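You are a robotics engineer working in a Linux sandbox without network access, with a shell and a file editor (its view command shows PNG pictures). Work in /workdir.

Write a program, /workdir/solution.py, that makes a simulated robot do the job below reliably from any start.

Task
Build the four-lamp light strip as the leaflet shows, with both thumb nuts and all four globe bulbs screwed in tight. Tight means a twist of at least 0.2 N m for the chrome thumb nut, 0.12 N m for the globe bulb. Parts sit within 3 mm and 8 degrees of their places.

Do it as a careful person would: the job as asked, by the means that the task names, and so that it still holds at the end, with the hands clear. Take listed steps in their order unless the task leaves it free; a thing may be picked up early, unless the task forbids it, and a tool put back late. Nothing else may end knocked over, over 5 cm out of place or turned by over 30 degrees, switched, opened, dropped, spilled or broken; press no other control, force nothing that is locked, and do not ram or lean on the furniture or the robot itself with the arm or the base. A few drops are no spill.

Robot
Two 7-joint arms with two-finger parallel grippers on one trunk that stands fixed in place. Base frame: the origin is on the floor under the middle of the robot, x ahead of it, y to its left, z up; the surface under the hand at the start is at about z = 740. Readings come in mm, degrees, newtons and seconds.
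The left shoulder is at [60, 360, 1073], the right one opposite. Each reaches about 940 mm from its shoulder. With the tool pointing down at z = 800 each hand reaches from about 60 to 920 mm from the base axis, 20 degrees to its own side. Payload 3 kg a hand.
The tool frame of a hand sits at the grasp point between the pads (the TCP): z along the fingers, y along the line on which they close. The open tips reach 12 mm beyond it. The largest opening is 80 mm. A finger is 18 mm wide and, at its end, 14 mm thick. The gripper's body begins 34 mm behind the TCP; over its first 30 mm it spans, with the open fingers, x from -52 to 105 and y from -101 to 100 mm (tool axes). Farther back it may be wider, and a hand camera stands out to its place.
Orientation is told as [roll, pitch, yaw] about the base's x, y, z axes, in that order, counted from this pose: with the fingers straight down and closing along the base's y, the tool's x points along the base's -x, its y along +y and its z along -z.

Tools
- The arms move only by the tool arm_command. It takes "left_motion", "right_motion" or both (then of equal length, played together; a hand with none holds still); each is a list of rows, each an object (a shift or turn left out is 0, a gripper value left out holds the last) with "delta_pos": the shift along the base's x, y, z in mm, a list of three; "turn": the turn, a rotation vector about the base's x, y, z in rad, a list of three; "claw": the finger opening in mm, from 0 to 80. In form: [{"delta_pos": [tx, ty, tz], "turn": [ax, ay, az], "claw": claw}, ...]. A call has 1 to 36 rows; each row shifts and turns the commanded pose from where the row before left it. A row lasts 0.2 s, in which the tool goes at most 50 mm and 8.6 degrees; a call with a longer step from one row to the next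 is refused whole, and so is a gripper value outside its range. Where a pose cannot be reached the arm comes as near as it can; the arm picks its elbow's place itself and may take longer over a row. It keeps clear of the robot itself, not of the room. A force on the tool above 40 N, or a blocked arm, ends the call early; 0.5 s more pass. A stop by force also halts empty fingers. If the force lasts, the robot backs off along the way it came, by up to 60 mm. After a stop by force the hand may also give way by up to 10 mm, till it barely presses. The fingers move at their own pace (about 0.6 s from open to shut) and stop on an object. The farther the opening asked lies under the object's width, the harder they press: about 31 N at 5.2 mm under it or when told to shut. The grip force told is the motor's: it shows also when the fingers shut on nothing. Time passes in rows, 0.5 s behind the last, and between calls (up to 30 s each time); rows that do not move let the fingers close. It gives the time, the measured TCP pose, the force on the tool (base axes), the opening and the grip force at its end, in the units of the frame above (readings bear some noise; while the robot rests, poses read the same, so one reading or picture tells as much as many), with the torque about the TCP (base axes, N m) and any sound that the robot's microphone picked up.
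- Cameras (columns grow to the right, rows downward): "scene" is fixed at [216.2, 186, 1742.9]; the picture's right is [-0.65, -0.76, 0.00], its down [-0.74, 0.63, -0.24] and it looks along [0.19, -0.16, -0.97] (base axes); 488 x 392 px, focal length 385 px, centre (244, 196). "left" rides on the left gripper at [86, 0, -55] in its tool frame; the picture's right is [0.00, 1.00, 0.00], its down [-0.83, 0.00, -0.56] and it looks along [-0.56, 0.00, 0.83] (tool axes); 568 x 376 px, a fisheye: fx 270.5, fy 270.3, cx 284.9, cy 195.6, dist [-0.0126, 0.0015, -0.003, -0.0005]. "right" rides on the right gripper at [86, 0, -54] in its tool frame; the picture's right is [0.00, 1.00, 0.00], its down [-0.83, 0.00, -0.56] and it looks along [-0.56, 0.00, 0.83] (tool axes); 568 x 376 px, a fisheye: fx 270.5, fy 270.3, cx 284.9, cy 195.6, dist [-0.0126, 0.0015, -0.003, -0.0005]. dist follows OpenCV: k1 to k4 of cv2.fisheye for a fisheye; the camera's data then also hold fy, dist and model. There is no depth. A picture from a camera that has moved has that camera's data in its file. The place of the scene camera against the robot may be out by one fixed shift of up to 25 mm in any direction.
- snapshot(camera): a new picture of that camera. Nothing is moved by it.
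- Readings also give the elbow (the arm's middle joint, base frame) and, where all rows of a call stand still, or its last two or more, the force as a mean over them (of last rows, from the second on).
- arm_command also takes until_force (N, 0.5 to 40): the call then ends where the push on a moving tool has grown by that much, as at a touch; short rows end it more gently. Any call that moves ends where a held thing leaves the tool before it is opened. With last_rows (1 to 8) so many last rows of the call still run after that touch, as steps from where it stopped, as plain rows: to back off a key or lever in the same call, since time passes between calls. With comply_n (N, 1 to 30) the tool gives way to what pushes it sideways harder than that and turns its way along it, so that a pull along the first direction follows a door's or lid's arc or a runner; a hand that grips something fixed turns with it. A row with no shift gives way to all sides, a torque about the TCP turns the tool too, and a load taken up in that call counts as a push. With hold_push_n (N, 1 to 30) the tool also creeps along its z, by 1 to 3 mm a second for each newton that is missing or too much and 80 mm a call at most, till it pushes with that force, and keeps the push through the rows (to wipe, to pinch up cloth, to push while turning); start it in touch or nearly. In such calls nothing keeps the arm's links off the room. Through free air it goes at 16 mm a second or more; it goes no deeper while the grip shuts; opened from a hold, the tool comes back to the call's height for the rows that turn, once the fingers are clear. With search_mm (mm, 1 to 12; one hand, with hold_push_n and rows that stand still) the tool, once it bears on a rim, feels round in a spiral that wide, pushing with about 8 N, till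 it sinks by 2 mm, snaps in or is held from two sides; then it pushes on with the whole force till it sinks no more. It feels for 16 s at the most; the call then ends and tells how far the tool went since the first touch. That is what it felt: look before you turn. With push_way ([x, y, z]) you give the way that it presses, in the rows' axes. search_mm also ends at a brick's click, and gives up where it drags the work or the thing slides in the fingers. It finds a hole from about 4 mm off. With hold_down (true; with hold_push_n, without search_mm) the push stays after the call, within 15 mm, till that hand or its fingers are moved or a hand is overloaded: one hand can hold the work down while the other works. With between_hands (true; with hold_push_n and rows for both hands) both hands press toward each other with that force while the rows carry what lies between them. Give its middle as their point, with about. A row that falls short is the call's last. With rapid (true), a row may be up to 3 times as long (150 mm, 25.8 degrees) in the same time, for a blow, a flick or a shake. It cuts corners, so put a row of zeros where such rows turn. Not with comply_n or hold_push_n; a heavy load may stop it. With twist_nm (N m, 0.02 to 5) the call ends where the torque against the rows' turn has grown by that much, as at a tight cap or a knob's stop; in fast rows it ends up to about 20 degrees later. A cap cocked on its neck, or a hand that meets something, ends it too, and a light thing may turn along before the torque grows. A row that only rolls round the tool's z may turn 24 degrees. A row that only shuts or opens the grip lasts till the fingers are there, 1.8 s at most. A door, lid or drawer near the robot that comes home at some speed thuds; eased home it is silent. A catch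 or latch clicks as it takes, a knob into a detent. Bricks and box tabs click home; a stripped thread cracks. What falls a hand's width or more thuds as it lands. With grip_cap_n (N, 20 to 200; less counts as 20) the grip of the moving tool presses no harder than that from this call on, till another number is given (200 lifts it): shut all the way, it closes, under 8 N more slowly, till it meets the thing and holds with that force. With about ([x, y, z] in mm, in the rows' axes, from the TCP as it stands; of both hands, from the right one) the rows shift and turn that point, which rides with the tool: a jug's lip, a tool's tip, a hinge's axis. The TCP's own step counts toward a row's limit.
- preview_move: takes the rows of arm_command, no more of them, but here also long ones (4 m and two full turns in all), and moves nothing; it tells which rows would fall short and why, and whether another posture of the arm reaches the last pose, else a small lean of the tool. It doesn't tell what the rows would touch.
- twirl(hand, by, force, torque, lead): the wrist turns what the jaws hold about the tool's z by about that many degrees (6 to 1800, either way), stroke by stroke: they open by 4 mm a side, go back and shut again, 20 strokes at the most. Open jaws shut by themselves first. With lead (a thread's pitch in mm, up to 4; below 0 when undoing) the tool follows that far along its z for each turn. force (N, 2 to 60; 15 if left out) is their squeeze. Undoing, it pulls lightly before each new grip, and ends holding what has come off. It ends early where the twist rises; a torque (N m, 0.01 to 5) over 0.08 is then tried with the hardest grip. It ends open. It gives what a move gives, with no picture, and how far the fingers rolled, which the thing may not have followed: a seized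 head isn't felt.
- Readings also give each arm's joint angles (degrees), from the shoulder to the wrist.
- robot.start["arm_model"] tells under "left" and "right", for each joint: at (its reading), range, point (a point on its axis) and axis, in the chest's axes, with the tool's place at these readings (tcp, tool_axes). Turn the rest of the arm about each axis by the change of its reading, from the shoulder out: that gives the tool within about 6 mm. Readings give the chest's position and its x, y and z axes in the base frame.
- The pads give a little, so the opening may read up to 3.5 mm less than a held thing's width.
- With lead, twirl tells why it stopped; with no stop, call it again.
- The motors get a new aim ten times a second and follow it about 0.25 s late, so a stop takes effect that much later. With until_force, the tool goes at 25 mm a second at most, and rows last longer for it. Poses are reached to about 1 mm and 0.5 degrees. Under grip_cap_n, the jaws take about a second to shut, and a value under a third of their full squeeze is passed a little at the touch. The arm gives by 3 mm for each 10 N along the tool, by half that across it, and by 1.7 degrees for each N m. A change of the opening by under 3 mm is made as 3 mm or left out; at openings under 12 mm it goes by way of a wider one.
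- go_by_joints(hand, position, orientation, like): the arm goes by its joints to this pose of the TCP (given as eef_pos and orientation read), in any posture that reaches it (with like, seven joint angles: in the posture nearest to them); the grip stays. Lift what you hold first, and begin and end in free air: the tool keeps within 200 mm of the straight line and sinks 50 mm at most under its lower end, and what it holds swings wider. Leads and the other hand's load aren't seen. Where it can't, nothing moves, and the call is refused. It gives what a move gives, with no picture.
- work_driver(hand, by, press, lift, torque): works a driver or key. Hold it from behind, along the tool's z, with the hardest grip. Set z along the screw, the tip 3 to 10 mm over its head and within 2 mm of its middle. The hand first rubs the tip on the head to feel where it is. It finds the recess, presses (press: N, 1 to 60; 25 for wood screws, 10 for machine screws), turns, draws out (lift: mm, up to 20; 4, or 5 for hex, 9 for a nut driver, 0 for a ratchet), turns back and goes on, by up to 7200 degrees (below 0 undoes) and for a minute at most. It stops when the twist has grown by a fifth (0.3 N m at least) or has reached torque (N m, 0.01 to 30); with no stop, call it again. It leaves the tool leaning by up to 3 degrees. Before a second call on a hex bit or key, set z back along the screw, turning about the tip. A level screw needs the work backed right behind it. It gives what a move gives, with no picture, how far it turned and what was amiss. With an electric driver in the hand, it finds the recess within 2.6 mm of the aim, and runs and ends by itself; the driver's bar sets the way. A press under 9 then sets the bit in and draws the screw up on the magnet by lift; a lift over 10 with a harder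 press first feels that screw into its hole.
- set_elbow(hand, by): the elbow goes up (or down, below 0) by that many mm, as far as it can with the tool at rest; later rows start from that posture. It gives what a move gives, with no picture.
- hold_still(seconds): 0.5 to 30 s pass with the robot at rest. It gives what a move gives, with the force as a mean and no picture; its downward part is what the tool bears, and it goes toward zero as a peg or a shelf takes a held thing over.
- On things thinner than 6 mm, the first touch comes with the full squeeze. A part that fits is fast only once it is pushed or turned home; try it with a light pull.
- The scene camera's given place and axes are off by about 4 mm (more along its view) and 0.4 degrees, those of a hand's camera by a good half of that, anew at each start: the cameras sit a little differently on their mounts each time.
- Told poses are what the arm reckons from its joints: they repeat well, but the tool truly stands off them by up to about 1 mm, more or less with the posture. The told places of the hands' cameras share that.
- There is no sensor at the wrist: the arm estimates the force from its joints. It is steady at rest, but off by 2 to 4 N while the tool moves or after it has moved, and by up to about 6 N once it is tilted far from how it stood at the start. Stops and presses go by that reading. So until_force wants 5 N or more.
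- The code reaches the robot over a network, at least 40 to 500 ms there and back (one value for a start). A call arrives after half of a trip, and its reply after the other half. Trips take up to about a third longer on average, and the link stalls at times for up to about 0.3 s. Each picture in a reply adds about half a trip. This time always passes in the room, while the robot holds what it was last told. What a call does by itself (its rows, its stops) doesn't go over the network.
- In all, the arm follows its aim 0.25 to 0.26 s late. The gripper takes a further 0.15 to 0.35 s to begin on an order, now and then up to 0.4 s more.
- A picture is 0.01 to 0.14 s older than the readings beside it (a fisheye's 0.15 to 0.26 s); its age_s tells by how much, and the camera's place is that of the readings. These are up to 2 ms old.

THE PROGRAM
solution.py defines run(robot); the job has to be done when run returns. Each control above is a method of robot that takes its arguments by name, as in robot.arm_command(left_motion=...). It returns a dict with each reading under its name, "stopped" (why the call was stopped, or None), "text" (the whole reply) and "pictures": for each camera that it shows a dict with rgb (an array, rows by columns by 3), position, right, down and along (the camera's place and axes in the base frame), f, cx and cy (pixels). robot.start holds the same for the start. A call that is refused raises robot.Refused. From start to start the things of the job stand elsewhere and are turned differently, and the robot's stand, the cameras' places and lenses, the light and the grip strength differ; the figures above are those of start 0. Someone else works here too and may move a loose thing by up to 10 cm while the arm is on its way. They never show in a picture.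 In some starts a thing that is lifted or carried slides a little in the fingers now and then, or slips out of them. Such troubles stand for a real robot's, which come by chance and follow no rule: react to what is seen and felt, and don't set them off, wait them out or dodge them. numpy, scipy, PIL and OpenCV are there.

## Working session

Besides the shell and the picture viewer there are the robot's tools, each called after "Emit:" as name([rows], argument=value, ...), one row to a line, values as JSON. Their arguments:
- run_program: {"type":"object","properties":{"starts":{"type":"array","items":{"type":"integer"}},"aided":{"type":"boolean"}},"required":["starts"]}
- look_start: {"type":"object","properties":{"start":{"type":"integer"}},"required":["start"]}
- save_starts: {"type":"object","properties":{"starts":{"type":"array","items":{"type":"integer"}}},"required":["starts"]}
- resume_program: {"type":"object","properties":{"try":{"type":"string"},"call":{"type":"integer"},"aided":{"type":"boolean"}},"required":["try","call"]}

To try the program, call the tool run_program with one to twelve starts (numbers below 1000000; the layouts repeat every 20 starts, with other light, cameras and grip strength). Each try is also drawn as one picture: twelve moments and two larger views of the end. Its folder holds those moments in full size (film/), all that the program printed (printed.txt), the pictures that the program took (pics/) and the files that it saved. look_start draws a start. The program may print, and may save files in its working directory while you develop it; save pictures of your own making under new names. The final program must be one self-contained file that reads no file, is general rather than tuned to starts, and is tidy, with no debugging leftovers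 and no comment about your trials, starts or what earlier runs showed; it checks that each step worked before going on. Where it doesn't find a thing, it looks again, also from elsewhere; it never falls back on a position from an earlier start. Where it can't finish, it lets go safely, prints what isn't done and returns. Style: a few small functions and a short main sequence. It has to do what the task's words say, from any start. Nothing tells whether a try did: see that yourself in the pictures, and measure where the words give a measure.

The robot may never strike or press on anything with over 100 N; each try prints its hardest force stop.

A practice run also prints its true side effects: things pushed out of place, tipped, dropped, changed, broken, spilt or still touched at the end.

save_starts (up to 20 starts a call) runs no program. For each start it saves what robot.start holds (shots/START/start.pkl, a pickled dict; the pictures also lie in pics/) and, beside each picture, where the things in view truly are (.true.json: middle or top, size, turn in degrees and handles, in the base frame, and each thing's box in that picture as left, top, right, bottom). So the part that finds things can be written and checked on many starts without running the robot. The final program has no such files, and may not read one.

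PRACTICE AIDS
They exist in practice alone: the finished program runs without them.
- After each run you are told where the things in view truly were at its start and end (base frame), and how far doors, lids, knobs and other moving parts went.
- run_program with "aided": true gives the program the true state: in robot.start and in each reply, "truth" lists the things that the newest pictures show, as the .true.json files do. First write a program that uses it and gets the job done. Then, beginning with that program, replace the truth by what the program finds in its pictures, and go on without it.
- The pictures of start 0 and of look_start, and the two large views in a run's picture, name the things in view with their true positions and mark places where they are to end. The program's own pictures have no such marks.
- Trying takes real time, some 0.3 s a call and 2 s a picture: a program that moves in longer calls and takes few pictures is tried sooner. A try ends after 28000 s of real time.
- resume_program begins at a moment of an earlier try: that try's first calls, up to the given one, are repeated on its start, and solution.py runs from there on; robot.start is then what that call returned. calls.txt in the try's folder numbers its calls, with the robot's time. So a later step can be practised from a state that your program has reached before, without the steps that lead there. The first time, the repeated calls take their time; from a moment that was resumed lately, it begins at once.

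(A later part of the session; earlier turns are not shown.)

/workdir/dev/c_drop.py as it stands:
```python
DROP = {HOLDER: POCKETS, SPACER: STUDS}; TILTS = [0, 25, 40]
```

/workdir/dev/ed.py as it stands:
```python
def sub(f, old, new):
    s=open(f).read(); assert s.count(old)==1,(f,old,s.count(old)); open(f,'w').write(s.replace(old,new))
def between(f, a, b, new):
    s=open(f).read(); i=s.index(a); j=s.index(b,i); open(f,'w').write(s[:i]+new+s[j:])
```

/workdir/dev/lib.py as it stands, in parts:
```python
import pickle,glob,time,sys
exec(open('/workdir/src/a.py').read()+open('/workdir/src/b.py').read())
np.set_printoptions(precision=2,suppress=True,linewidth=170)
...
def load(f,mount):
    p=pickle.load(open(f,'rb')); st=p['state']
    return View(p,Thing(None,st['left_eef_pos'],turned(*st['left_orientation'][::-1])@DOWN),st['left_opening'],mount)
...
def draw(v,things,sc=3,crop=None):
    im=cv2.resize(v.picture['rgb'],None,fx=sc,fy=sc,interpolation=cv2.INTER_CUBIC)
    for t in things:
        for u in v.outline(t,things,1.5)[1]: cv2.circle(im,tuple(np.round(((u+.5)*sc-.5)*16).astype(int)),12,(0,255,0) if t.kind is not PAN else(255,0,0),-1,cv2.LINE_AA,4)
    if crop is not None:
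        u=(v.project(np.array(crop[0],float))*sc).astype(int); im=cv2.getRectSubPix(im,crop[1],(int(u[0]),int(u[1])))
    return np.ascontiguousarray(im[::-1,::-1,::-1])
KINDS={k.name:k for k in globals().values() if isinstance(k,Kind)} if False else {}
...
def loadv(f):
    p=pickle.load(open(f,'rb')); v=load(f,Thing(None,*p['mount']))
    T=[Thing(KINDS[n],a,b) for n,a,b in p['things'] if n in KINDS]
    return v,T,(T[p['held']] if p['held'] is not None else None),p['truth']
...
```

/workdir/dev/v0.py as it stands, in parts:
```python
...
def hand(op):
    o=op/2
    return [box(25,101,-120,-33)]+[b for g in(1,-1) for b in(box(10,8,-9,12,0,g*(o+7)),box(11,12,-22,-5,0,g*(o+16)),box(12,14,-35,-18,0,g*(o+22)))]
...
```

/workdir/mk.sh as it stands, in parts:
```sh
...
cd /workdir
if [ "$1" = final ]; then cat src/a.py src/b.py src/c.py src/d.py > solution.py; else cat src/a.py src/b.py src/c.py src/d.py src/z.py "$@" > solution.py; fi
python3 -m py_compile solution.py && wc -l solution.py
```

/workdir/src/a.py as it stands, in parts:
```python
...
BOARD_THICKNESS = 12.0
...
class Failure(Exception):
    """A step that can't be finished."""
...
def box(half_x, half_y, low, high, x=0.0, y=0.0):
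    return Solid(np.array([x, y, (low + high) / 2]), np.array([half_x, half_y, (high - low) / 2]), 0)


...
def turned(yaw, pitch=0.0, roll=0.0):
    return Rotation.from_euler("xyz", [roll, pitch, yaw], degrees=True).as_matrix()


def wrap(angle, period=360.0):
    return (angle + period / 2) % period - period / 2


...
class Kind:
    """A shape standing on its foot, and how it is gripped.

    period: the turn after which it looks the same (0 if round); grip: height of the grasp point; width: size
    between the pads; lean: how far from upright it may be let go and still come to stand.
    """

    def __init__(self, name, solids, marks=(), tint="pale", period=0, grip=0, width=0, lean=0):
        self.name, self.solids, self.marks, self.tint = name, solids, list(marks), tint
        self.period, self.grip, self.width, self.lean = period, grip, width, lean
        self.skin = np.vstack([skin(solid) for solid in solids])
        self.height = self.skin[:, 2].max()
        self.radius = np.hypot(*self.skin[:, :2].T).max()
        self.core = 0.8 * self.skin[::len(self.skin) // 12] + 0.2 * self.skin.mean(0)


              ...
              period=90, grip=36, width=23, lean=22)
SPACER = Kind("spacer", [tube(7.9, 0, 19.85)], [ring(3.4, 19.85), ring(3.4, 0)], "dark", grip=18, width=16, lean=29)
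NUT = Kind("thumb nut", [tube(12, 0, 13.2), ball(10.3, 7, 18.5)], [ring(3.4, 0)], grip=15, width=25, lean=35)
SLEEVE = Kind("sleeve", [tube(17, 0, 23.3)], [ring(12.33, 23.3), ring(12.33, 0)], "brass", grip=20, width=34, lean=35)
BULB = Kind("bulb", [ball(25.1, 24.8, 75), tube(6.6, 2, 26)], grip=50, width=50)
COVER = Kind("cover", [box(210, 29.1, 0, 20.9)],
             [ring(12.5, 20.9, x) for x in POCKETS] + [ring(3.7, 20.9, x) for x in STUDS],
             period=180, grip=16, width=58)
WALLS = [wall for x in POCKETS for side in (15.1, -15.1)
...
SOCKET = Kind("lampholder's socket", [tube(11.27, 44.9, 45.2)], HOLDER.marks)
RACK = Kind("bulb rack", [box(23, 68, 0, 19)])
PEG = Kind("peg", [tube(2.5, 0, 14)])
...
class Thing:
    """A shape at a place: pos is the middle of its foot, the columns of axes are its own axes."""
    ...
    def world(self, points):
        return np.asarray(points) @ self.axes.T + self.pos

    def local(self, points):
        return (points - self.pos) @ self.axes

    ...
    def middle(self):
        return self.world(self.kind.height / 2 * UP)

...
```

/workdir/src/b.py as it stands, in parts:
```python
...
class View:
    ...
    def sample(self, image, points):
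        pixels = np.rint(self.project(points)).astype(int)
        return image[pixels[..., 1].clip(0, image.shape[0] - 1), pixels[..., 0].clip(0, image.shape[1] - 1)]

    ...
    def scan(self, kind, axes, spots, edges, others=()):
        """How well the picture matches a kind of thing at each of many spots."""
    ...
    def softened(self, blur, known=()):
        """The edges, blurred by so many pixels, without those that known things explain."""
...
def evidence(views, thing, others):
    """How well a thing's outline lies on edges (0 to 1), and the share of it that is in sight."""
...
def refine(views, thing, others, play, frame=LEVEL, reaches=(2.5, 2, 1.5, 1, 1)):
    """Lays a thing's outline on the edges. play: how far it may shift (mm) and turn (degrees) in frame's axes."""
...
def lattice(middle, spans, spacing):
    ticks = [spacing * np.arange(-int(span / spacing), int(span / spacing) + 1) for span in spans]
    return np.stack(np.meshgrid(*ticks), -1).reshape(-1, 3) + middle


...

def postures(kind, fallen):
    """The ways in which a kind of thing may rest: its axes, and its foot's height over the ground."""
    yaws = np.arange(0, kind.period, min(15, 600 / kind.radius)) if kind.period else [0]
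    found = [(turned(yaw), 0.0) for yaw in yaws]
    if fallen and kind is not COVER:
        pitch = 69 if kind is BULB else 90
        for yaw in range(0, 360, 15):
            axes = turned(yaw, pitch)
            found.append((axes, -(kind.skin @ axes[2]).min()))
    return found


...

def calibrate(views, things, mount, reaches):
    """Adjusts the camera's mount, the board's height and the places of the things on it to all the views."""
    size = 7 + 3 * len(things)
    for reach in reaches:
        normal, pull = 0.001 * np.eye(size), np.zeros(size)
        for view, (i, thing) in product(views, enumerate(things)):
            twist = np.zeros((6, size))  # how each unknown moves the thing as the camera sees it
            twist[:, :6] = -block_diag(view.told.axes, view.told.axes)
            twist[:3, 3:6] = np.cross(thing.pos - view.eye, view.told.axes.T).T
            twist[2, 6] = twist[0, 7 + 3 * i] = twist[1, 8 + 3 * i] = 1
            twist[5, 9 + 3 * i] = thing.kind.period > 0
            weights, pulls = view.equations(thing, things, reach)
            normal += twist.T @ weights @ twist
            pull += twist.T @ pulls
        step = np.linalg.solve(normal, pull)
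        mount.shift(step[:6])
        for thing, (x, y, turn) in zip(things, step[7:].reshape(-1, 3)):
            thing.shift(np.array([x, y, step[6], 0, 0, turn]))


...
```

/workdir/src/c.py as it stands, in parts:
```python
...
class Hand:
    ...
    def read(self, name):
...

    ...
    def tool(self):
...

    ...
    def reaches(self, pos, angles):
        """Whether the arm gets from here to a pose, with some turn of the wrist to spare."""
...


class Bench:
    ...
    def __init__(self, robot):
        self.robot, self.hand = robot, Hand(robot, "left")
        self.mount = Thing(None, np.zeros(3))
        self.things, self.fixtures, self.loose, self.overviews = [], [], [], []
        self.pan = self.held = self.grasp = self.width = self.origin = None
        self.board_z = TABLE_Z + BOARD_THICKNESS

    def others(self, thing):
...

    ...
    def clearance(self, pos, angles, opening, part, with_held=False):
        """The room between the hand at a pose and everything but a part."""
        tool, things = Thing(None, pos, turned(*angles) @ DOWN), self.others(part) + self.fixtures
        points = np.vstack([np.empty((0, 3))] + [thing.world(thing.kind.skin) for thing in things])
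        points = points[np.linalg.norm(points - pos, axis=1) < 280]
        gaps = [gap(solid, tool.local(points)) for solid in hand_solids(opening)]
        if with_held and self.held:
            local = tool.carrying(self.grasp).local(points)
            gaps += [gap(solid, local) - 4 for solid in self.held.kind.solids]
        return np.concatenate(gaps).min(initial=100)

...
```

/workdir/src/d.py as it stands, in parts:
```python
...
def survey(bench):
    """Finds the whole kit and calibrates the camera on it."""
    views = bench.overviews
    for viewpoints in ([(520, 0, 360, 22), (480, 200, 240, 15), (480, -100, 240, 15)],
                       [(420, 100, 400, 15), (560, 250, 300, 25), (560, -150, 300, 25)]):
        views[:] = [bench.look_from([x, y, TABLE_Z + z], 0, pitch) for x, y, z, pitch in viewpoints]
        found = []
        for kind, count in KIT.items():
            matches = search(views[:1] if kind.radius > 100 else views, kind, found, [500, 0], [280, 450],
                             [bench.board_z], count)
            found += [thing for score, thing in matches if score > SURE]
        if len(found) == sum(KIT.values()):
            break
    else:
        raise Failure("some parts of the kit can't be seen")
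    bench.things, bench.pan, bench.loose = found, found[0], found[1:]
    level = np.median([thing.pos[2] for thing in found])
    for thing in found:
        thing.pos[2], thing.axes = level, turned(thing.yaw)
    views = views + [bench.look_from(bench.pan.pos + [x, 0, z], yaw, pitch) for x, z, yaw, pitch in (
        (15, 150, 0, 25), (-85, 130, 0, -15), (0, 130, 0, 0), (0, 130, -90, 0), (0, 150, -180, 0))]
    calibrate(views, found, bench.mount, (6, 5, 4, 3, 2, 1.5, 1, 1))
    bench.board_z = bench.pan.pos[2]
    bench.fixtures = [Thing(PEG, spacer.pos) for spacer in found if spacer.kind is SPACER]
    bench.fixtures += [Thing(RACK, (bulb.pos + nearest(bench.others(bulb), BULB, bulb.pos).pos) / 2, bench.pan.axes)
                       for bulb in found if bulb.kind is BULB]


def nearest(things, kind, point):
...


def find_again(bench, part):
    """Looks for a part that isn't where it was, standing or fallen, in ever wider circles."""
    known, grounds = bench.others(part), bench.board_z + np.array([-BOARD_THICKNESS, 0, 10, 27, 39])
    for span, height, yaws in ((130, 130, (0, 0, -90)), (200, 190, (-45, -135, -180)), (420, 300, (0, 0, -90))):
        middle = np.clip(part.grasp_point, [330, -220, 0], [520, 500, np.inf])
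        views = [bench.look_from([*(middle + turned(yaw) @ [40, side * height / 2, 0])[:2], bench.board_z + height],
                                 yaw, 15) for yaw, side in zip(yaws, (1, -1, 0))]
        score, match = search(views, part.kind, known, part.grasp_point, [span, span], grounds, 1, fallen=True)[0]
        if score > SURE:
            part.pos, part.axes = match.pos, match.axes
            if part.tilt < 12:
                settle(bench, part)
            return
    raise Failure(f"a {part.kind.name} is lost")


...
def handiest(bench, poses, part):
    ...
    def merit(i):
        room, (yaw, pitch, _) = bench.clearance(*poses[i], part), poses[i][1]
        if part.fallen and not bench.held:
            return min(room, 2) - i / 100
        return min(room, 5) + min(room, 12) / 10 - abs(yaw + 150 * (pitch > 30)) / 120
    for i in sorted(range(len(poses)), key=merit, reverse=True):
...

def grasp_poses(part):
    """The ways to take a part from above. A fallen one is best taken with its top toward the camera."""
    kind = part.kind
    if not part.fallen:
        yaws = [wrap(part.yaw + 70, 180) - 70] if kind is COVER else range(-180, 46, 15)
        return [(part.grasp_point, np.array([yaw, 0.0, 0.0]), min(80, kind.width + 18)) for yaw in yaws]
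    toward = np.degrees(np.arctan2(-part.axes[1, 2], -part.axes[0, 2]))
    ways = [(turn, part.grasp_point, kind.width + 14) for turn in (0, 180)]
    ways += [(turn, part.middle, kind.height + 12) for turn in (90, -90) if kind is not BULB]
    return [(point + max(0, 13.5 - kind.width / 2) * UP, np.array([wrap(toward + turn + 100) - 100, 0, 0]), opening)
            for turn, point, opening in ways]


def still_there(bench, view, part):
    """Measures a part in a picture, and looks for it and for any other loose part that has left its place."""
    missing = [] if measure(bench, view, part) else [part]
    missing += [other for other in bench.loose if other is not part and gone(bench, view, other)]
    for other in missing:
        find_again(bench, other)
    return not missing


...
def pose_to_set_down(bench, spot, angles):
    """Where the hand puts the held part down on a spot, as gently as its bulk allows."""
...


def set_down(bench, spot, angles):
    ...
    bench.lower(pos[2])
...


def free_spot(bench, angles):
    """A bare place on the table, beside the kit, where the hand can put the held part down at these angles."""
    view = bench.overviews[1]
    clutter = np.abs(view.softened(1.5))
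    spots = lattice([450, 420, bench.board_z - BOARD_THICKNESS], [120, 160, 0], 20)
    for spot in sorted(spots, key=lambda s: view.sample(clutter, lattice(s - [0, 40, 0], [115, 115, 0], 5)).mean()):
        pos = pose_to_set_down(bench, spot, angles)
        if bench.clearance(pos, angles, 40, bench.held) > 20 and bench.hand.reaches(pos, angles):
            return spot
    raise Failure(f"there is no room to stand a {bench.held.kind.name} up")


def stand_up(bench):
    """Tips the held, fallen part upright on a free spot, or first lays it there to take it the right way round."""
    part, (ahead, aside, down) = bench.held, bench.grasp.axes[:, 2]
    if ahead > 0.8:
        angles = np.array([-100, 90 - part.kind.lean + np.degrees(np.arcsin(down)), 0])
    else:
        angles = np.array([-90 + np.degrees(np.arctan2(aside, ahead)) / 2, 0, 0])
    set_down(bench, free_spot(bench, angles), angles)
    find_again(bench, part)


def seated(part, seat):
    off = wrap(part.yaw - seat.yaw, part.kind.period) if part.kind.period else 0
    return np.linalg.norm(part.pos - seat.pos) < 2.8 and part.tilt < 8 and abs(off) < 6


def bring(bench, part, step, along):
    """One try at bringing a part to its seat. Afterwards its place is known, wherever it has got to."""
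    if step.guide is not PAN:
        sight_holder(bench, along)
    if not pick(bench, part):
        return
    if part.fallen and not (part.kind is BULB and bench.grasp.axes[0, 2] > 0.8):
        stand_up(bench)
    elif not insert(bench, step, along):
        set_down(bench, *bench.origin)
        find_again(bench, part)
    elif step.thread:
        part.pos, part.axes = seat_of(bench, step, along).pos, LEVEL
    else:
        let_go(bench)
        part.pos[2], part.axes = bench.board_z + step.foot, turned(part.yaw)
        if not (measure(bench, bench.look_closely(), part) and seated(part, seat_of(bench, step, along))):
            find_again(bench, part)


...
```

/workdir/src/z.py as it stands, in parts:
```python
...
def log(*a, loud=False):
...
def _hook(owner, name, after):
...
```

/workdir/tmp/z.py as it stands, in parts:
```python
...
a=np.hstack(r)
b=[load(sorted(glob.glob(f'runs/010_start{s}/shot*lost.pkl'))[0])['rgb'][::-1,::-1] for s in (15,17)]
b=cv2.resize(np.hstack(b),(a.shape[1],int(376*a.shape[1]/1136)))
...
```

```bash
cd /workdir; python3 - <<'E'
exec(open('dev/ed.py').read())
sub('src/a.py','''RACK = Kind(''','''BOARD = Kind("board", [box(280, 155, -1, 0, y=30)])  # its top, from the pan that is fixed to it
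RACK = Kind(''')
sub('src/c.py','''        self.pan = self.held = self.grasp = self.width = self.origin = None
''','''        self.pan = self.board = self.held = self.grasp = self.width = self.origin = None
        self.spare_spot = np.full(3, np.inf)
''')
sub('src/c.py','''        points = np.vstack([np.empty((0, 3))] + [thing.world(thing.kind.skin) for thing in things])
''','''        things += [self.board] if pos[2] < self.board_z + 12 else []
        points = np.vstack([np.empty((0, 3))] + [thing.world(thing.kind.skin) for thing in things])
''')
sub('src/d.py','''    bench.board_z = bench.pan.pos[2]
''','''    bench.board_z, side = bench.pan.pos[2], bench.pan.local(nearest(found, NUT, bench.pan.pos).pos)[1]
    bench.board = Thing(BOARD, bench.pan.pos, turned(bench.pan.yaw + 180 * (side < 0)))
''')
sub('src/d.py','''        room, (yaw, pitch, _) = bench.clearance(*poses[i], part), poses[i][1]
''','''        room = bench.clearance(*poses[i], part)
''')
sub('src/d.py','''abs(yaw + 150 * (pitch > 30)) / 120''','''abs(poses[i][1][0]) / 120''')
between('src/d.py','def grasp_poses','def still_there','''def grasp_poses(bench, part):
    """The ways to take a part: from above, but a bulb that was laid out for it from behind its globe."""
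    kind = part.kind
    if not part.fallen:
        yaws = [wrap(part.yaw + 70, 180) - 70] if kind is COVER else range(-180, 46, 15)
        return [(part.grasp_point, np.array([yaw, 0.0, 0.0]), min(80, kind.width + 18)) for yaw in yaws]
    heading = np.degrees(np.arctan2(part.axes[1, 2], part.axes[0, 2]))
    if kind is BULB and np.linalg.norm(part.middle - bench.spare_spot) < 70 and abs(heading) < 45:
        return [(part.grasp_point, np.array([heading, 55, 0]), kind.width + 18)]
    ways = [(turn, part.grasp_point, kind.width + 14) for turn in (180, 0)]  # best with its top toward the camera
    ways += [(turn, part.middle, kind.height + 12) for turn in (90, -90) if kind is not BULB]
    return [(point + turned(heading) @ [0, aside, max(0, 13.5 - kind.width / 2)],
             np.array([wrap(heading + turn + 100) - 100, 0, 0]), opening)
            for turn, point, opening in ways for aside in (0, 4, -4)]


''')
sub('src/d.py','grasp_poses(part)\n','grasp_poses(bench, part)\n')
between('src/d.py','def free_spot','def seated','''def free_spot(bench, angles):
    """A bare place on the table, beside the kit, where the hand can put the held part down at these angles."""
    view = bench.overviews[1]
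    clutter = np.abs(view.softened(1.5))
    spots = lattice([400, 420, bench.board_z - BOARD_THICKNESS], [60, 160, 0], 20)
    for spot in sorted(spots, key=lambda s: view.sample(clutter, lattice(s + [70, 0, 0], [150, 130, 0], 5)).mean()):
        pos = pose_to_set_down(bench, spot, angles)
        if bench.clearance(pos, angles, 40, bench.held) > 20 and bench.hand.reaches(pos, angles):
            return spot
    raise Failure(f"there is no room to stand a {bench.held.kind.name} up")


def stand_up(bench):
    """Tips the held, fallen part upright on a free spot, or first lays it there to take it the right way round.

    The hand tips with its fingers toward the robot, which keeps the forearm high.
    """
    part, (ahead, aside, down) = bench.held, bench.grasp.axes[:, 2]
    bearing = np.degrees(np.arctan2(aside, ahead))
    if part.kind is BULB:
        angles = np.array([wrap(bearing - 90) - 85, 0, 0])
    elif ahead > 0.8:
        angles = np.array([10, min(72, 90 - part.kind.lean + np.degrees(np.arcsin(down))), 0])
    else:
        angles = np.array([bearing / 2 - 80, 0, 0])
    bench.spare_spot = free_spot(bench, angles)
    set_down(bench, bench.spare_spot, angles)
    find_again(bench, part)


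''')
sub('src/d.py','''    if part.fallen and not (part.kind is BULB and bench.grasp.axes[0, 2] > 0.8):
''','''    if bench.grasp.axes[2, 2] > -0.8:
''')
E
cat >> src/z.py <<'E'
_hook(Bench, 'travel', lambda r, dt, b, p, a, *k, **kw: abs(a[1]) > 30 and log('  tilted', p, a, b.hand.read('joint angles'), 'elbow', b.hand.read('elbow')))
E
./mk.sh dev/c_drop.py dev/e_drop.py
```

```text
1078 solution.py
```

Emit:
run_program(starts=[2,3], aided=true)

```text
start 2: the program ran to its end; ended at 819 s after 322 calls; force stops 0; side effects: none; picture: runs/025_start2/film.png
truly, at the start (base frame, mm): porcelain lampholder middle [333.0, 220.0, 775.0], turned -90.0 degrees; brass lamp sleeve middle [397.0, 222.0, 764.0], turned -90.0 degrees; porcelain lampholder middle [333.0, 155.0, 775.0], turned -90.0 degrees; brass lamp sleeve middle [397.0, 155.0, 764.0], turned -90.0 degrees; porcelain lampholder middle [333.0, -55.0, 775.0], turned -90.0 degrees; brass lamp sleeve middle [397.0, -55.0, 764.0], turned -90.0 degrees; porcelain lampholder middle [333.0, -120.0, 775.0], turned -90.0 degrees; brass lamp sleeve middle [397.0, -122.0, 764.0], turned -90.0 degrees; black spacer middle [333.0, 85.0, 762.0], turned -90.0 degrees; black spacer middle [333.0, 15.0, 762.0], turned -90.0 degrees; chrome lamp cover middle [573.0, 50.0, 762.0], turned -90.0 degrees; chrome thumb nut middle [397.0, 85.0, 761.0], turned -90.0 degrees; chrome thumb nut middle [397.0, 15.0, 761.0], turned -90.0 degrees; globe bulb middle [335.0, 295.0, 789.0], turned -90.0 degrees; globe bulb middle [419.0, 295.0, 789.0], turned -90.0 degrees; globe bulb middle [335.0, -195.0, 789.0], turned -90.0 degrees
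truly, at the end (base frame, mm): porcelain lampholder middle [485.0, 207.0, 779.0], turned -90.0 degrees; brass lamp sleeve middle [397.0, 222.0, 764.0], turned -90.0 degrees; porcelain lampholder middle [486.0, 102.0, 779.0], turned -90.0 degrees; brass lamp sleeve middle [397.0, 155.0, 764.0], turned -90.0 degrees; porcelain lampholder middle [485.0, -3.0, 779.0], turned -90.0 degrees; brass lamp sleeve middle [397.0, -55.0, 764.0], turned -90.0 degrees; porcelain lampholder middle [485.0, -108.0, 779.0], turned -179.0 degrees; brass lamp sleeve middle [397.0, -122.0, 764.0], turned -90.0 degrees; black spacer middle [333.0, 85.0, 762.0], turned -90.0 degrees; black spacer middle [290.0, 18.0, 752.0], turned -68.0 degrees; chrome lamp cover middle [573.0, 50.0, 762.0], turned -90.0 degrees; chrome thumb nut middle [397.0, 85.0, 761.0], turned -90.0 degrees; chrome thumb nut middle [397.0, 15.0, 761.0], turned -90.0 degrees; globe bulb middle [335.0, 295.0, 789.0], turned -90.0 degrees; globe bulb middle [419.0, 295.0, 789.0], turned -90.0 degrees; globe bulb middle [335.0, -195.0, 789.0], turned -90.0 degrees
102 FOUND AGAIN lampholder [333.21 -56.09 751.01] yaw 0.53 tilt 0.0 TRUE [333.0, -56.0, 775.0] foot 752.0 yaw -90.0 tilt 0
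186 FOUND AGAIN lampholder [312.94 168.97 751.01] yaw 83.52 tilt 0.0 TRUE [312.0, 169.0, 775.0] foot 752.0 yaw -96.0 tilt 0
275 FOUND AGAIN lampholder [ 314.83 -101.32  751.01] yaw 89.40 tilt 0.0 TRUE [314.0, -101.0, 775.0] foot 752.0 yaw -90.0 tilt 0
368 FOUND AGAIN lampholder [314.37 200.55 751.01] yaw -0.43 tilt 0.0 TRUE [314.0, 201.0, 775.0] foot 752.0 yaw -90.0 tilt 0
459 FOUND AGAIN spacer [300.31  22.3  745.51] yaw -167.70 tilt 81.3 TRUE [290.0, 18.0, 752.0] foot 738.0 yaw -68.0 tilt 49
488 FOUND AGAIN spacer [300.19  22.32 745.5 ] yaw -167.39 tilt 81.7 TRUE [290.0, 18.0, 752.0] foot 738.0 yaw -68.0 tilt 49
518 FOUND AGAIN spacer [300.27  21.42 745.89] yaw -178.78 tilt 81.2 TRUE [290.0, 18.0, 752.0] foot 738.0 yaw -68.0 tilt 49
550 FOUND AGAIN spacer [300.15  22.05 745.9 ] yaw -167.70 tilt 81.4 TRUE [290.0, 18.0, 752.0] foot 738.0 yaw -68.0 tilt 49
580 FOUND AGAIN spacer [300.04  21.78 746.27] yaw -179.28 tilt 81.6 TRUE [290.0, 18.0, 752.0] foot 738.0 yaw -68.0 tilt 49
612 FOUND AGAIN spacer [300.04  22.1  746.08] yaw -167.31 tilt 81.2 TRUE [290.0, 18.0, 752.0] foot 738.0 yaw -68.0 tilt 49
643 FOUND AGAIN spacer [300.12  22.39 745.91] yaw -166.73 tilt 81.8 TRUE [290.0, 18.0, 752.0] foot 738.0 yaw -68.0 tilt 49
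675 FOUND AGAIN spacer [300.01  22.27 745.19] yaw -167.14 tilt 81.2 TRUE [290.0, 18.0, 752.0] foot 738.0 yaw -68.0 tilt 49
707 FOUND AGAIN spacer [300.03  21.84 745.61] yaw -179.33 tilt 81.6 TRUE [290.0, 18.0, 752.0] foot 738.0 yaw -68.0 tilt 49
739 FOUND AGAIN spacer [300.22  21.57 745.97] yaw -178.16 tilt 81.3 TRUE [290.0, 18.0, 752.0] foot 738.0 yaw -68.0 tilt 49
771 FOUND AGAIN spacer [300.19  22.18 746.09] yaw -167.16 tilt 81.9 TRUE [290.0, 18.0, 752.0] foot 738.0 yaw -68.0 tilt 49
801 FOUND AGAIN spacer [299.92  21.83 745.19] yaw -167.68 tilt 81.6 TRUE [290.0, 18.0, 752.0] foot 738.0 yaw -68.0 tilt 49
801 FAILED a spacer doesn't go into its place

start 3: the program ran to its end; ended at 684 s after 296 calls; force stops 0; side effects: none; picture: runs/025_start3/film.png
truly, at the start (base frame, mm): porcelain lampholder middle [333.0, 220.0, 775.0], turned -90.0 degrees; brass lamp sleeve middle [397.0, 222.0, 764.0], turned -90.0 degrees; porcelain lampholder middle [333.0, 155.0, 775.0], turned -90.0 degrees; brass lamp sleeve middle [397.0, 155.0, 764.0], turned -90.0 degrees; porcelain lampholder middle [333.0, -55.0, 775.0], turned -90.0 degrees; brass lamp sleeve middle [397.0, -55.0, 764.0], turned -90.0 degrees; porcelain lampholder middle [333.0, -120.0, 775.0], turned -90.0 degrees; brass lamp sleeve middle [397.0, -122.0, 764.0], turned -90.0 degrees; black spacer middle [333.0, 85.0, 762.0], turned -90.0 degrees; black spacer middle [333.0, 15.0, 762.0], turned -90.0 degrees; chrome lamp cover middle [573.0, 50.0, 762.0], turned -90.0 degrees; chrome thumb nut middle [397.0, 85.0, 761.0], turned -90.0 degrees; chrome thumb nut middle [397.0, 15.0, 761.0], turned -90.0 degrees; globe bulb middle [335.0, 295.0, 789.0], turned -90.0 degrees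; globe bulb middle [419.0, 295.0, 789.0], turned -90.0 degrees; globe bulb middle [335.0, -195.0, 789.0], turned -90.0 degrees
truly, at the end (base frame, mm): porcelain lampholder middle [485.0, 208.0, 779.0], turned -89.0 degrees; brass lamp sleeve middle [397.0, 222.0, 764.0], turned -90.0 degrees; porcelain lampholder middle [486.0, 102.0, 779.0], turned 92.0 degrees; brass lamp sleeve middle [397.0, 155.0, 764.0], turned -90.0 degrees; porcelain lampholder middle [486.0, -3.0, 779.0], turned -90.0 degrees; brass lamp sleeve middle [399.0, -51.0, 764.0], turned -94.0 degrees; porcelain lampholder middle [485.0, -108.0, 779.0], turned 0.0 degrees; brass lamp sleeve middle [397.0, -122.0, 764.0], turned -90.0 degrees; black spacer middle [486.0, 154.0, 766.0], turned -127.0 degrees; black spacer middle [486.0, -56.0, 766.0], turned -163.0 degrees; chrome lamp cover middle [573.0, 50.0, 762.0], turned -90.0 degrees; chrome thumb nut middle [397.0, 85.0, 761.0], turned -90.0 degrees; chrome thumb nut middle [397.0, 15.0, 761.0], turned -90.0 degrees; globe bulb middle [419.0, 295.0, 789.0], turned -90.0 degrees; globe bulb middle [335.0, -195.0, 789.0], turned -90.0 degrees; globe bulb middle [419.0, -195.0, 789.0], turned -90.0 degrees
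100 FOUND AGAIN lampholder [310.99 -39.43 751.42] yaw -6.09 tilt 0.0 TRUE [311.0, -39.0, 775.0] foot 752.0 yaw -96.0 tilt 0
183 FOUND AGAIN lampholder [324.35 109.62 765.27] yaw -147.75 tilt 93.2 TRUE [345.0, 118.0, 764.0] foot 751.0 yaw -69.0 tilt 92
256 FOUND AGAIN lampholder [348.07 503.04 739.42] yaw 9.93 tilt 0.0 TRUE [348.0, 503.0, 763.0] foot 740.0 yaw 100.0 tilt 0
349 FOUND AGAIN lampholder [351.8 -68.3 764.2] yaw -33.16 tilt 90.5 TRUE [332.0, -59.0, 764.0] foot 751.0 yaw 156.0 tilt 92
399   reply [318.3 -53.7 845.8] 0.0 stopped in row 9 (left hand): the held thing left the tool; the commanded pose is now the measured one
408 FOUND AGAIN lampholder [342.36 -65.5  751.42] yaw 64.24 tilt 0.0 TRUE [343.0, -65.0, 775.0] foot 752.0 yaw -26.0 tilt 0
478   reply [332.1 219.  827.5] 0.0 stopped in row 5 (left hand): the held thing left the tool; the commanded pose is now the measured one
488 FOUND AGAIN lampholder [332.98 220.1  751.42] yaw 89.70 tilt 0.0 TRUE [333.0, 220.0, 775.0] foot 752.0 yaw -90.0 tilt 0
572 FOUND AGAIN spacer [332.26  15.46 751.42] yaw -0.70 tilt 0.0 TRUE [333.0, 16.0, 762.0] foot 752.0 yaw -90.0 tilt 0
639 FOUND AGAIN spacer [332.85  84.15 751.42] yaw -0.33 tilt 0.0 TRUE [333.0, 84.0, 762.0] foot 752.0 yaw -83.0 tilt 0
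```

```bash
cd /workdir; awk '$1>180 && $1<290' runs/025_start3/log.txt | grep -v "follow\| look " | cut -c1-200; awk '$1>450 && $1<495' runs/025_start2/log.txt | cut -c1-200; cat > dev/show.py <<'E'
exec(open('/workdir/dev/lib.py').read())
# show.py run x y z scale n1 n2 ...
run=sys.argv[1]; c=np.array(sys.argv[2:5],float); sc=int(sys.argv[5]); ims=[]
for n in sys.argv[6:]:
    v,T,held,truth=loadv(f'runs/{run}/v{int(n):03d}.pkl')
    ims.append(np.vstack([draw(v,[],sc,(c,(400,400))),draw(v,T,sc,(c,(400,400)))]))
cv2.imwrite('m.png',np.hstack(ims))
E
python3 dev/show.py 025_start2 290 18 752 5 46 47 48 49
```

```text
 183.0   search 28s [('0.48', 'lampholder [324.35 109.62 765.27] yaw -147.75 tilt 93.2')]
 183.0 FOUND AGAIN lampholder [324.35 109.62 765.27] yaw -147.75 tilt 93.2 TRUE [345.0, 118.0, 764.0] foot 751.0 yaw -69.0 tilt 92
 183.0   handiest 0 (array([357.91, 122.48, 765.28]), array([-159.04,    0.  ,    0.  ]), 37) 2.7
 215.6   measure True lampholder [324.03 109.28 765.27] yaw -147.44 tilt 93.2 [0.71 1.  ] TRUE [345.0, 118.0, 764.0] foot 751.0 yaw -69.0 tilt 92
 218.6   measure True lampholder [323.98 109.2  765.27] yaw -147.45 tilt 93.2 [0.72 1.  ] TRUE [345.0, 118.0, 764.0] foot 751.0 yaw -69.0 tilt 92
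 222.8   lower 765.3 True [357.3 122.5 765.1] F [-1.2 -1.   0.2] 
 224.0   hold 21.8 [-35.97  -0.01  -0.07]
 224.0   spot [340.   500.   739.42] [10.   71.16  0.  ]
 239.4   tilted [336.84 499.44 807.29] [10.   71.16  0.  ] [-144.5  -57.5  127.2  121.7   19.9   96.5  -36.7] elbow [ 337.   242.9 1200.9]
 242.2   lower 777.3 True [335.5 500.8 778.5] F [-1.5 -1.8  4.8] 
 256.1   search 42s [('0.71', 'lampholder [348.07 503.04 739.65] yaw 9.93 tilt 0.0')]
 256.1 FOUND AGAIN lampholder [348.07 503.04 739.42] yaw 9.93 tilt 0.0 TRUE [348.0, 503.0, 763.0] foot 740.0 yaw 100.0 tilt 0
 256.1   stood
 256.1   handiest 12 (array([348.07, 503.04, 775.42]), array([0., 0., 0.]), 41) 82.7
 452.2 look 46 [375.4  79.7 881.4] [-0.1 15.2 -0.2] cmd [375.4  79.7 881.4] [-0.2 15.2 -0.1]
 454.7 look 47 [373.9 -49.7 880.6] [-0.1 15.2 -0.2] cmd [374.01 -49.94 880.85] [-0.08 15.08 -0.04]
 459.0 look 48 [333.4 -25.2 880.8] [  0.2  14.7 -89.8] cmd [333.81 -25.14 880.93] [-89.92  14.88   0.08]
 459.0   search 12s [('0.43', 'spacer [300.31  22.3  745.51] yaw -167.70 tilt 81.3')]
 459.0 FOUND AGAIN spacer [300.31  22.3  745.51] yaw -167.70 tilt 81.3 TRUE [290.0, 18.0, 752.0] foot 738.0 yaw -68.0 tilt 49
 459.0   handiest 0 (array([282.56,  21.02, 753.73]), array([4.11, 0.  , 0.  ]), 30) 7.0
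 477.0 look 49 [281.1  21.1 821.7] [0.  0.2 4.2] cmd [281.1  21.1 821.7] [4.2 0.2 0. ]
 477.0   follow back pan [485.46  49.05 751.01] yaw 89.92 tilt 0.0
 477.0   measure False spacer [299.87  22.09 745.51] yaw -167.71 tilt 81.3 [0.04 1.  ] TRUE [290.0, 18.0, 752.0] foot 738.0 yaw -68.0 tilt 49
 481.1 look 50 [370.6  86.6 880.2] [-0.2 14.9  0. ] cmd [370.6  86.6 880.2] [ 0.  14.9 -0.2]
 483.6 look 51 [369.2 -44.6 880.8] [ 0.3 14.9  0.1] cmd [369.68 -44.35 880.93] [ 0.04 14.96  0.12]
 487.9 look 52 [329.4 -20.1 881.3] [ -0.1  14.9 -90.1] cmd [329.76 -19.55 881.13] [-90.04  14.96  -0.04]
 487.9   search 14s [('0.44', 'spacer [300.19  22.32 745.5 ] yaw -167.39 tilt 81.7')]
 487.9 FOUND AGAIN spacer [300.19  22.32 745.5 ] yaw -167.39 tilt 81.7 TRUE [290.0, 18.0, 752.0] foot 738.0 yaw -68.0 tilt 49
 487.9   handiest 0 (array([282.44,  20.86, 753.58]), array([4.67, 0.  , 0.  ]), 30) 6.8
```

View /workdir/m.png

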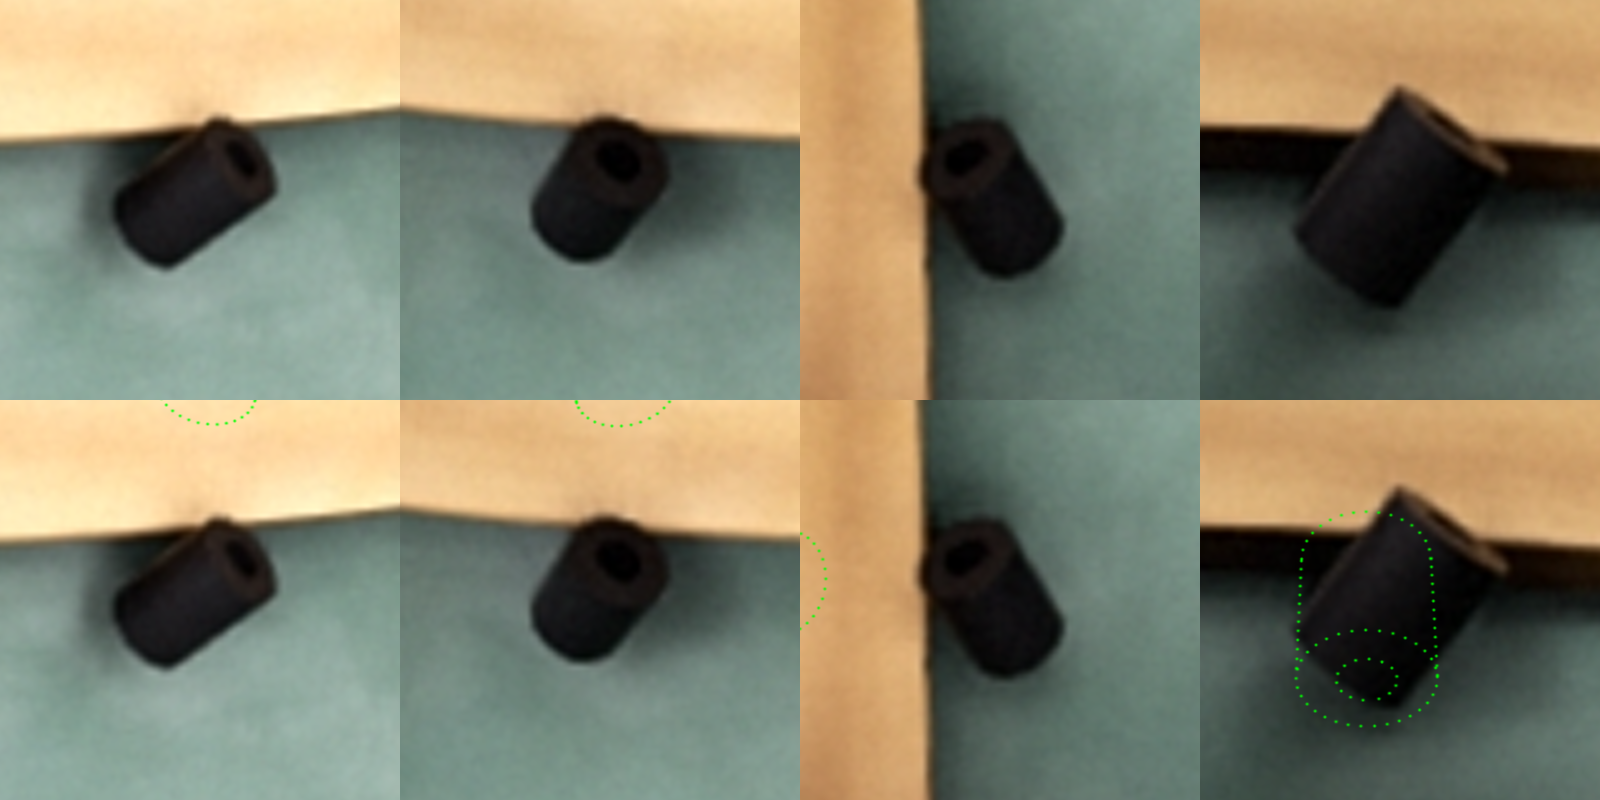

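```bash
cd /workdir; python3 - <<'E'
exec(open('dev/ed.py').read())
between('src/b.py','def postures','def calibrate','''def postures(kind, tilts=(), spacing=20):
    """The axes that a kind of thing may have: upright, and tilted every way."""
    yaws = np.arange(0, kind.period, min(15, 600 / kind.radius)) if kind.period else [0]
    return [turned(yaw) for yaw in yaws] + [turned(yaw, tilt) for tilt in tilts if tilt <= kind.steepest
                                            for yaw in range(0, 360, spacing)]


def search(views, kind, known, spots, all_axes, count, blur=1.5):
    """The best matches for a kind of thing with its middle near one of the spots, as (score, thing), best first."""
    edges = [view.softened(blur + kind.radius / 150, known) for view in views]
    guesses = []
    for axes in all_axes:
        places = spots - kind.height / 2 * axes[:, 2]
        scores = np.mean([view.scan(kind, axes, places, e) for view, e in zip(views, edges)], 0)
        for _ in range(count + 2):
            best = scores.argmax()
            guesses.append((scores[best], Thing(kind, places[best], axes)))
            scores[np.hypot(*(places - places[best])[:, :2].T) < 14] = -1
    guesses = sorted(guesses, key=lambda guess: -guess[0])[:4 * count + 6]
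    matches = []
    for _, thing in guesses:
        tipping = 15 * (thing.tilt > 1)
        refine(views, thing, known, [5, 5, 5, tipping, tipping, 15], reaches=(3, 2, 2, 1.5, 1.5, 1, 1, 1))
        matches.append((np.mean([evidence([view], thing, known)[0] for view in views]), thing))
    distinct = []
    for score, thing in sorted(matches, key=lambda match: -match[0]):
        if all(np.linalg.norm(thing.middle - other.middle) > 15 for _, other in distinct):
            distinct.append((score, thing))
    return distinct[:count]


def search_anyhow(views, kind, known, middle, spans):
    """The best match for a thing in any posture: first roughly where it is, then closely how it lies."""
    rough = search(views, kind, known, lattice(middle, spans, 4 + kind.radius / 80), postures(kind, [90], 30), 3, 2.5)
    spots = np.vstack([lattice(thing.middle, [9, 9, 9], 3) for _, thing in rough])
    close = search(views, kind, known, spots, postures(kind, range(18, 181, 18)), 2)
    return max(rough + close, key=lambda match: match[0] + 0.03 * (match[1].tilt < 1))


''')
sub('src/a.py','''    between the pads; lean: how far from upright it may be let go and still come to stand.
    """

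    def __init__(self, name, solids, marks=(), tint="pale", period=0, grip=0, width=0, lean=0):
        self.name, self.solids, self.marks, self.tint = name, solids, list(marks), tint
        self.period, self.grip, self.width, self.lean = period, grip, width, lean
''','''    between the pads; lean: how far from upright it may be let go and still come to stand; steepest: the
    greatest tilt in which it is looked for (90 if both its ends are alike).
    """

    def __init__(self, name, solids, marks=(), tint="pale", period=0, grip=0, width=0, lean=0, steepest=180):
        self.name, self.solids, self.marks, self.tint = name, solids, list(marks), tint
        self.period, self.grip, self.width, self.lean, self.steepest = period, grip, width, lean, steepest
''')
sub('src/a.py','''"dark", grip=18, width=16, lean=29)''','''"dark",
              grip=18, width=16, lean=29, steepest=90)''')
sub('src/a.py','''"brass", grip=20, width=34, lean=35)''','''"brass",
              grip=20, width=34, lean=35, steepest=90)''')
sub('src/a.py','grip=50, width=50)','grip=50, width=50, steepest=90)')
sub('src/a.py','grip=16, width=58)','grip=16, width=58, steepest=0)')
sub('src/d.py','''            matches = search(views[:1] if kind.radius > 100 else views, kind, found, [500, 0], [280, 450],
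                             [bench.board_z], count)
''','''            spots = lattice([500, 0, bench.board_z + kind.height / 2], [280, 450, 0], 2.5 + kind.radius / 80)
            matches = search(views[:1] if kind.radius > 100 else views, kind, found, spots, postures(kind), count)
''')
sub('src/d.py','''    known, grounds = bench.others(part), bench.board_z + np.array([-BOARD_THICKNESS, 0, 10, 27, 39])
''','''    around = np.r_[part.middle[:2], bench.board_z + 15 + part.kind.height / 2]
''')
sub('src/d.py','np.clip(part.grasp_point, [330','np.clip(around, [330')
sub('src/d.py','''search(views, part.kind, known, part.grasp_point, [span, span], grounds, 1, fallen=True)[0]''','''search_anyhow(views, part.kind, bench.others(part), around, [span, span, 32])''')
E
cat > dev/t16.py <<'E'
exec(open('/workdir/dev/lib.py').read())
import re
done=set()
for log in sys.argv[1:]:
    L=open(f'runs/{log}/log.txt').read().split('\n'); looks=[]
    for l in L:
        m=re.match(r'\s*[\d.]+ look (\d+)',l)
        if m: looks.append(int(m[1]))
        m=re.match(r'\s*[\d.]+ FOUND AGAIN (.*?) \[(.*?)\].*TRUE (\[.*?\]).*yaw (\S+) tilt (\S+)',l)
        if not m or (log,m[3]) in done: continue
        done.add((log,m[3]))
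        V=[loadv(f'runs/{log}/v{n:03d}.pkl') for n in looks[-3:]]; views=[v[0] for v in V]; T=V[0][1]; kind=KINDS[m[1]]
        c=views[0].tool.pos*.5+views[1].tool.pos*.5-[40,0,0]
        part=min((t for t in T if t.kind is kind),key=lambda t:np.linalg.norm(t.pos[:2]-c[:2])); bz=T[0].pos[2]
        t0=time.time(); s,t=search_anyhow(views,kind,[o for o in T if o is not part],np.r_[part.middle[:2],bz+15+kind.height/2],[130,130,32])
        print(log,looks[-3],kind.name,'%.2f'%s,t.middle,'tilt %.0f head %.0f'%(t.tilt,np.degrees(np.arctan2(t.axes[1,2],t.axes[0,2]))),'TRUE',m[3],m[4],m[5],'%.0fs'%(time.time()-t0),flush=True)
E
(python3 dev/t16.py 025_start2 024_start2 022_start17 021_start4 > tmp/a.txt &  python3 dev/t16.py 025_start3 024_start3 022_start1 022_start0 > tmp/b.txt; wait); cat tmp/a.txt tmp/b.txt
python3 - <<'E'
import pickle,glob,numpy as np
for r in ('022_start0','022_start15','025_start3'):
    J=np.array([pickle.load(open(f,'rb'))['state']['left_joint angles'] for f in sorted(glob.glob(f'runs/{r}/v*.pkl'))])
    print(r,J.min(0),J.max(0)); print(J[::6,:3].round().astype(int).tolist())
E
```

```text
025_start2 10 lampholder 0.71 [333.2  -56.08 773.75] tilt 0 head 155 TRUE [333.0, -56.0, 775.0] -90.0 0 33s
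025_start2 19 lampholder 0.69 [312.94 168.97 773.62] tilt 0 head 36 TRUE [312.0, 169.0, 775.0] -96.0 0 32s
025_start2 28 lampholder 0.73 [ 314.83 -101.33  773.45] tilt 0 head 15 TRUE [314.0, -101.0, 775.0] -90.0 0 32s
025_start2 37 lampholder 0.69 [314.36 200.57 773.53] tilt 0 head -124 TRUE [314.0, 201.0, 775.0] -90.0 0 33s
025_start2 46 spacer 0.58 [290.79  18.22 751.54] tilt 49 head -47 TRUE [290.0, 18.0, 752.0] -68.0 49 12s
024_start2 10 lampholder 0.72 [332.83 -55.7  773.21] tilt 0 head 148 TRUE [332.0, -56.0, 775.0] -90.0 0 31s
024_start2 19 lampholder 0.67 [312.53 170.47 772.98] tilt 0 head 30 TRUE [312.0, 171.0, 775.0] -98.0 0 31s
024_start2 28 lampholder 0.75 [ 313.71 -102.23  773.05] tilt 0 head -3 TRUE [313.0, -102.0, 775.0] -90.0 0 33s
024_start2 37 lampholder 0.70 [314.19 201.98 773.12] tilt 0 head -4 TRUE [314.0, 202.0, 775.0] -90.0 0 33s
024_start2 46 spacer 0.59 [224.11 -10.67 748.35] tilt 71 head -180 TRUE [291.0, -15.0, 747.0] -175.0 90 11s
022_start17 45 sleeve 0.52 [370.42 -47.34 766.41] tilt 91 head 162 TRUE [370.0, -47.0, 768.0] -108.0 90 13s
021_start4 29 sleeve 0.75 [339.91 -36.74 762.81] tilt 0 head -63 TRUE [340.0, -36.0, 764.0] -88.0 0 14s
021_start4 62 cover 0.59 [574.44  46.   761.94] tilt 0 head 169 TRUE [575.0, 47.0, 762.0] -90.0 0 38s
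025_start3 10 lampholder 0.63 [310.99 -39.42 773.54] tilt 0 head 3 TRUE [311.0, -39.0, 775.0] -96.0 0 32s
025_start3 19 lampholder 0.48 [345.44 117.69 763.93] tilt 92 head 21 TRUE [345.0, 118.0, 764.0] -69.0 92 30s
025_start3 24 lampholder 0.71 [348.06 503.05 762.3 ] tilt 0 head -57 TRUE [348.0, 503.0, 763.0] 100.0 0 46s
025_start3 33 lampholder 0.62 [331.09 -59.23 764.01] tilt 90 head 156 TRUE [332.0, -59.0, 764.0] 156.0 92 32s
025_start3 38 lampholder 0.69 [342.36 -65.51 773.81] tilt 0 head 43 TRUE [343.0, -65.0, 775.0] -26.0 0 31s
025_start3 47 lampholder 0.68 [332.97 220.11 774.03] tilt 0 head 157 TRUE [333.0, 220.0, 775.0] -90.0 0 36s
025_start3 56 spacer 0.84 [332.27  15.46 760.99] tilt 0 head 80 TRUE [333.0, 16.0, 762.0] -90.0 0 13s
025_start3 65 spacer 0.83 [332.85  84.15 760.68] tilt 0 head 93 TRUE [333.0, 84.0, 762.0] -83.0 0 13s
024_start3 10 lampholder 0.66 [310.36 -38.79 773.97] tilt 0 head -25 TRUE [311.0, -39.0, 775.0] -96.0 0 31s
024_start3 19 lampholder 0.56 [365.28  96.03 766.99] tilt 99 head -23 TRUE [366.0, 96.0, 767.0] 75.0 101 31s
022_start1 45 sleeve 0.73 [ 388.4  -119.04  762.36] tilt 0 head 113 TRUE [388.0, -118.0, 764.0] -85.0 0 12s
022_start0 18 lampholder 0.61 [325.47 -28.59 773.63] tilt 0 head -96 TRUE [326.0, -28.0, 775.0] -91.0 0 33s
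022_start0 [ -73.5  -53.3    8.3   90.   -43.9    9.1 -127.7] [ 46.   43.6  97.7 173.7  69.8  91.   99.4]
[[18, 18, 19], [4, 17, 32], [13, 26, 26], [14, 20, 36], [26, 35, 23], [16, 21, 30], [-19, 20, 40], [19, 24, 23], [36, 21, 14], [18, 12, 11], [27, 35, 22], [2, 9, 17], [2, -10, 8], [32, 31, 17]]
022_start15 [ -74.6  -48.7    9.2   89.9  -46.3    9.5 -128.3] [ 46.1  47.2  99.  173.6  67.   90.9  96.9]
[[17, 18, 19], [3, 16, 33], [7, -9, 34], [8, 47, 43], [3, -12, 39], [5, 38, 40], [-14, 41, 47], [12, 35, 33], [38, 27, 12], [18, 17, 12], [25, 34, 24], [19, 23, 21], [1, -2, 10], [8, 8, 11]]
025_start3 [-113.8  -67.1   10.7   89.1  -35.8   11.8 -136.5] [ 27.9  28.8 122.2 173.7  84.7  91.   73.7]
[[18, 18, 18], [4, 16, 32], [21, 26, 41], [4, 2, 32], [-114, -26, 88], [-72, -56, 104], [-45, -53, 106], [-51, -57, 110], [-55, -40, 89], [-46, -46, 105], [-54, -45, 116], [-62, -35, 105]]
```

```bash
cd /workdir; python3 - <<'E'
import pickle,glob,numpy as np
for r in ('022_start0','025_start3'):
    for f in sorted(glob.glob(f'runs/{r}/v*.pkl')):
        s=pickle.load(open(f,'rb'))['state']
        if s['left_joint angles'][3]>165: print(r,f[-7:-4],s['left_eef_pos'],s['left_orientation'],s['left_joint angles'],s['left_elbow'])
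E
python3 dev/show.py 024_start2 255 -12 748 3 46 47 48
```

```text
022_start0 013 [333.1, 154.5, 861.3] [0.3, 0.3, -29.9] [7.2, -8.8, 33.2, 166.3, 12.3, 21.9, -1.2] [74.0, 312.9, 1395.9]
022_start0 014 [333.2, 154.6, 820.2] [0.3, 0.3, -29.9] [2.1, 2.5, 32.9, 165.7, -7.6, 12.6, 12.5] [141.1, 312.1, 1385.9]
022_start0 025 [333.2, 219.0, 860.8] [0.2, 0.2, 44.9] [11.3, -13.5, 20.0, 172.4, 13.3, 21.1, 63.2] [55.9, 332.1, 1398.0]
022_start0 026 [333.7, 218.4, 820.0] [0.2, 0.2, 44.9] [6.6, -1.8, 22.1, 171.7, 4.8, 10.3, 68.8] [122.1, 322.0, 1391.0]
022_start0 080 [337.0, 295.5, 890.9] [-0.1, -0.1, -0.2] [-27.2, -35.9, 55.0, 173.4, 48.5, 39.9, -19.1] [-40.3, 233.0, 1357.0]
022_start0 081 [334.8, 294.9, 849.7] [-0.1, -0.1, -0.2] [-32.3, -21.8, 61.8, 173.7, 50.1, 25.2, -19.7] [30.1, 255.0, 1380.9]
025_start3 017 [332.9, 154.8, 861.2] [-0.1, -0.1, -29.8] [8.5, -8.9, 31.9, 166.6, 13.1, 21.4, -2.0] [73.9, 314.0, 1396.1]
025_start3 018 [333.5, 154.7, 820.1] [-0.1, -0.1, -29.8] [3.6, 2.5, 31.6, 166.0, -5.9, 11.8, 11.2] [141.0, 311.9, 1386.2]
025_start3 026 [334.1, 460.6, 881.3] [0.1, 14.7, -89.6] [-66.2, -44.1, 76.8, 173.7, 56.8, 34.1, -136.5] [49.9, 139.1, 1313.1]
025_start3 045 [332.3, 219.3, 861.3] [0.0, -0.2, 45.1] [-38.2, -54.4, 85.4, 166.1, 75.8, 56.5, 23.6] [-88.2, 139.1, 1261.9]
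025_start3 050 [332.0, 218.8, 861.7] [-0.1, 0.1, 45.0] [-37.6, -49.9, 84.1, 166.4, 73.5, 52.7, 24.5] [-77.1, 151.0, 1283.0]
```

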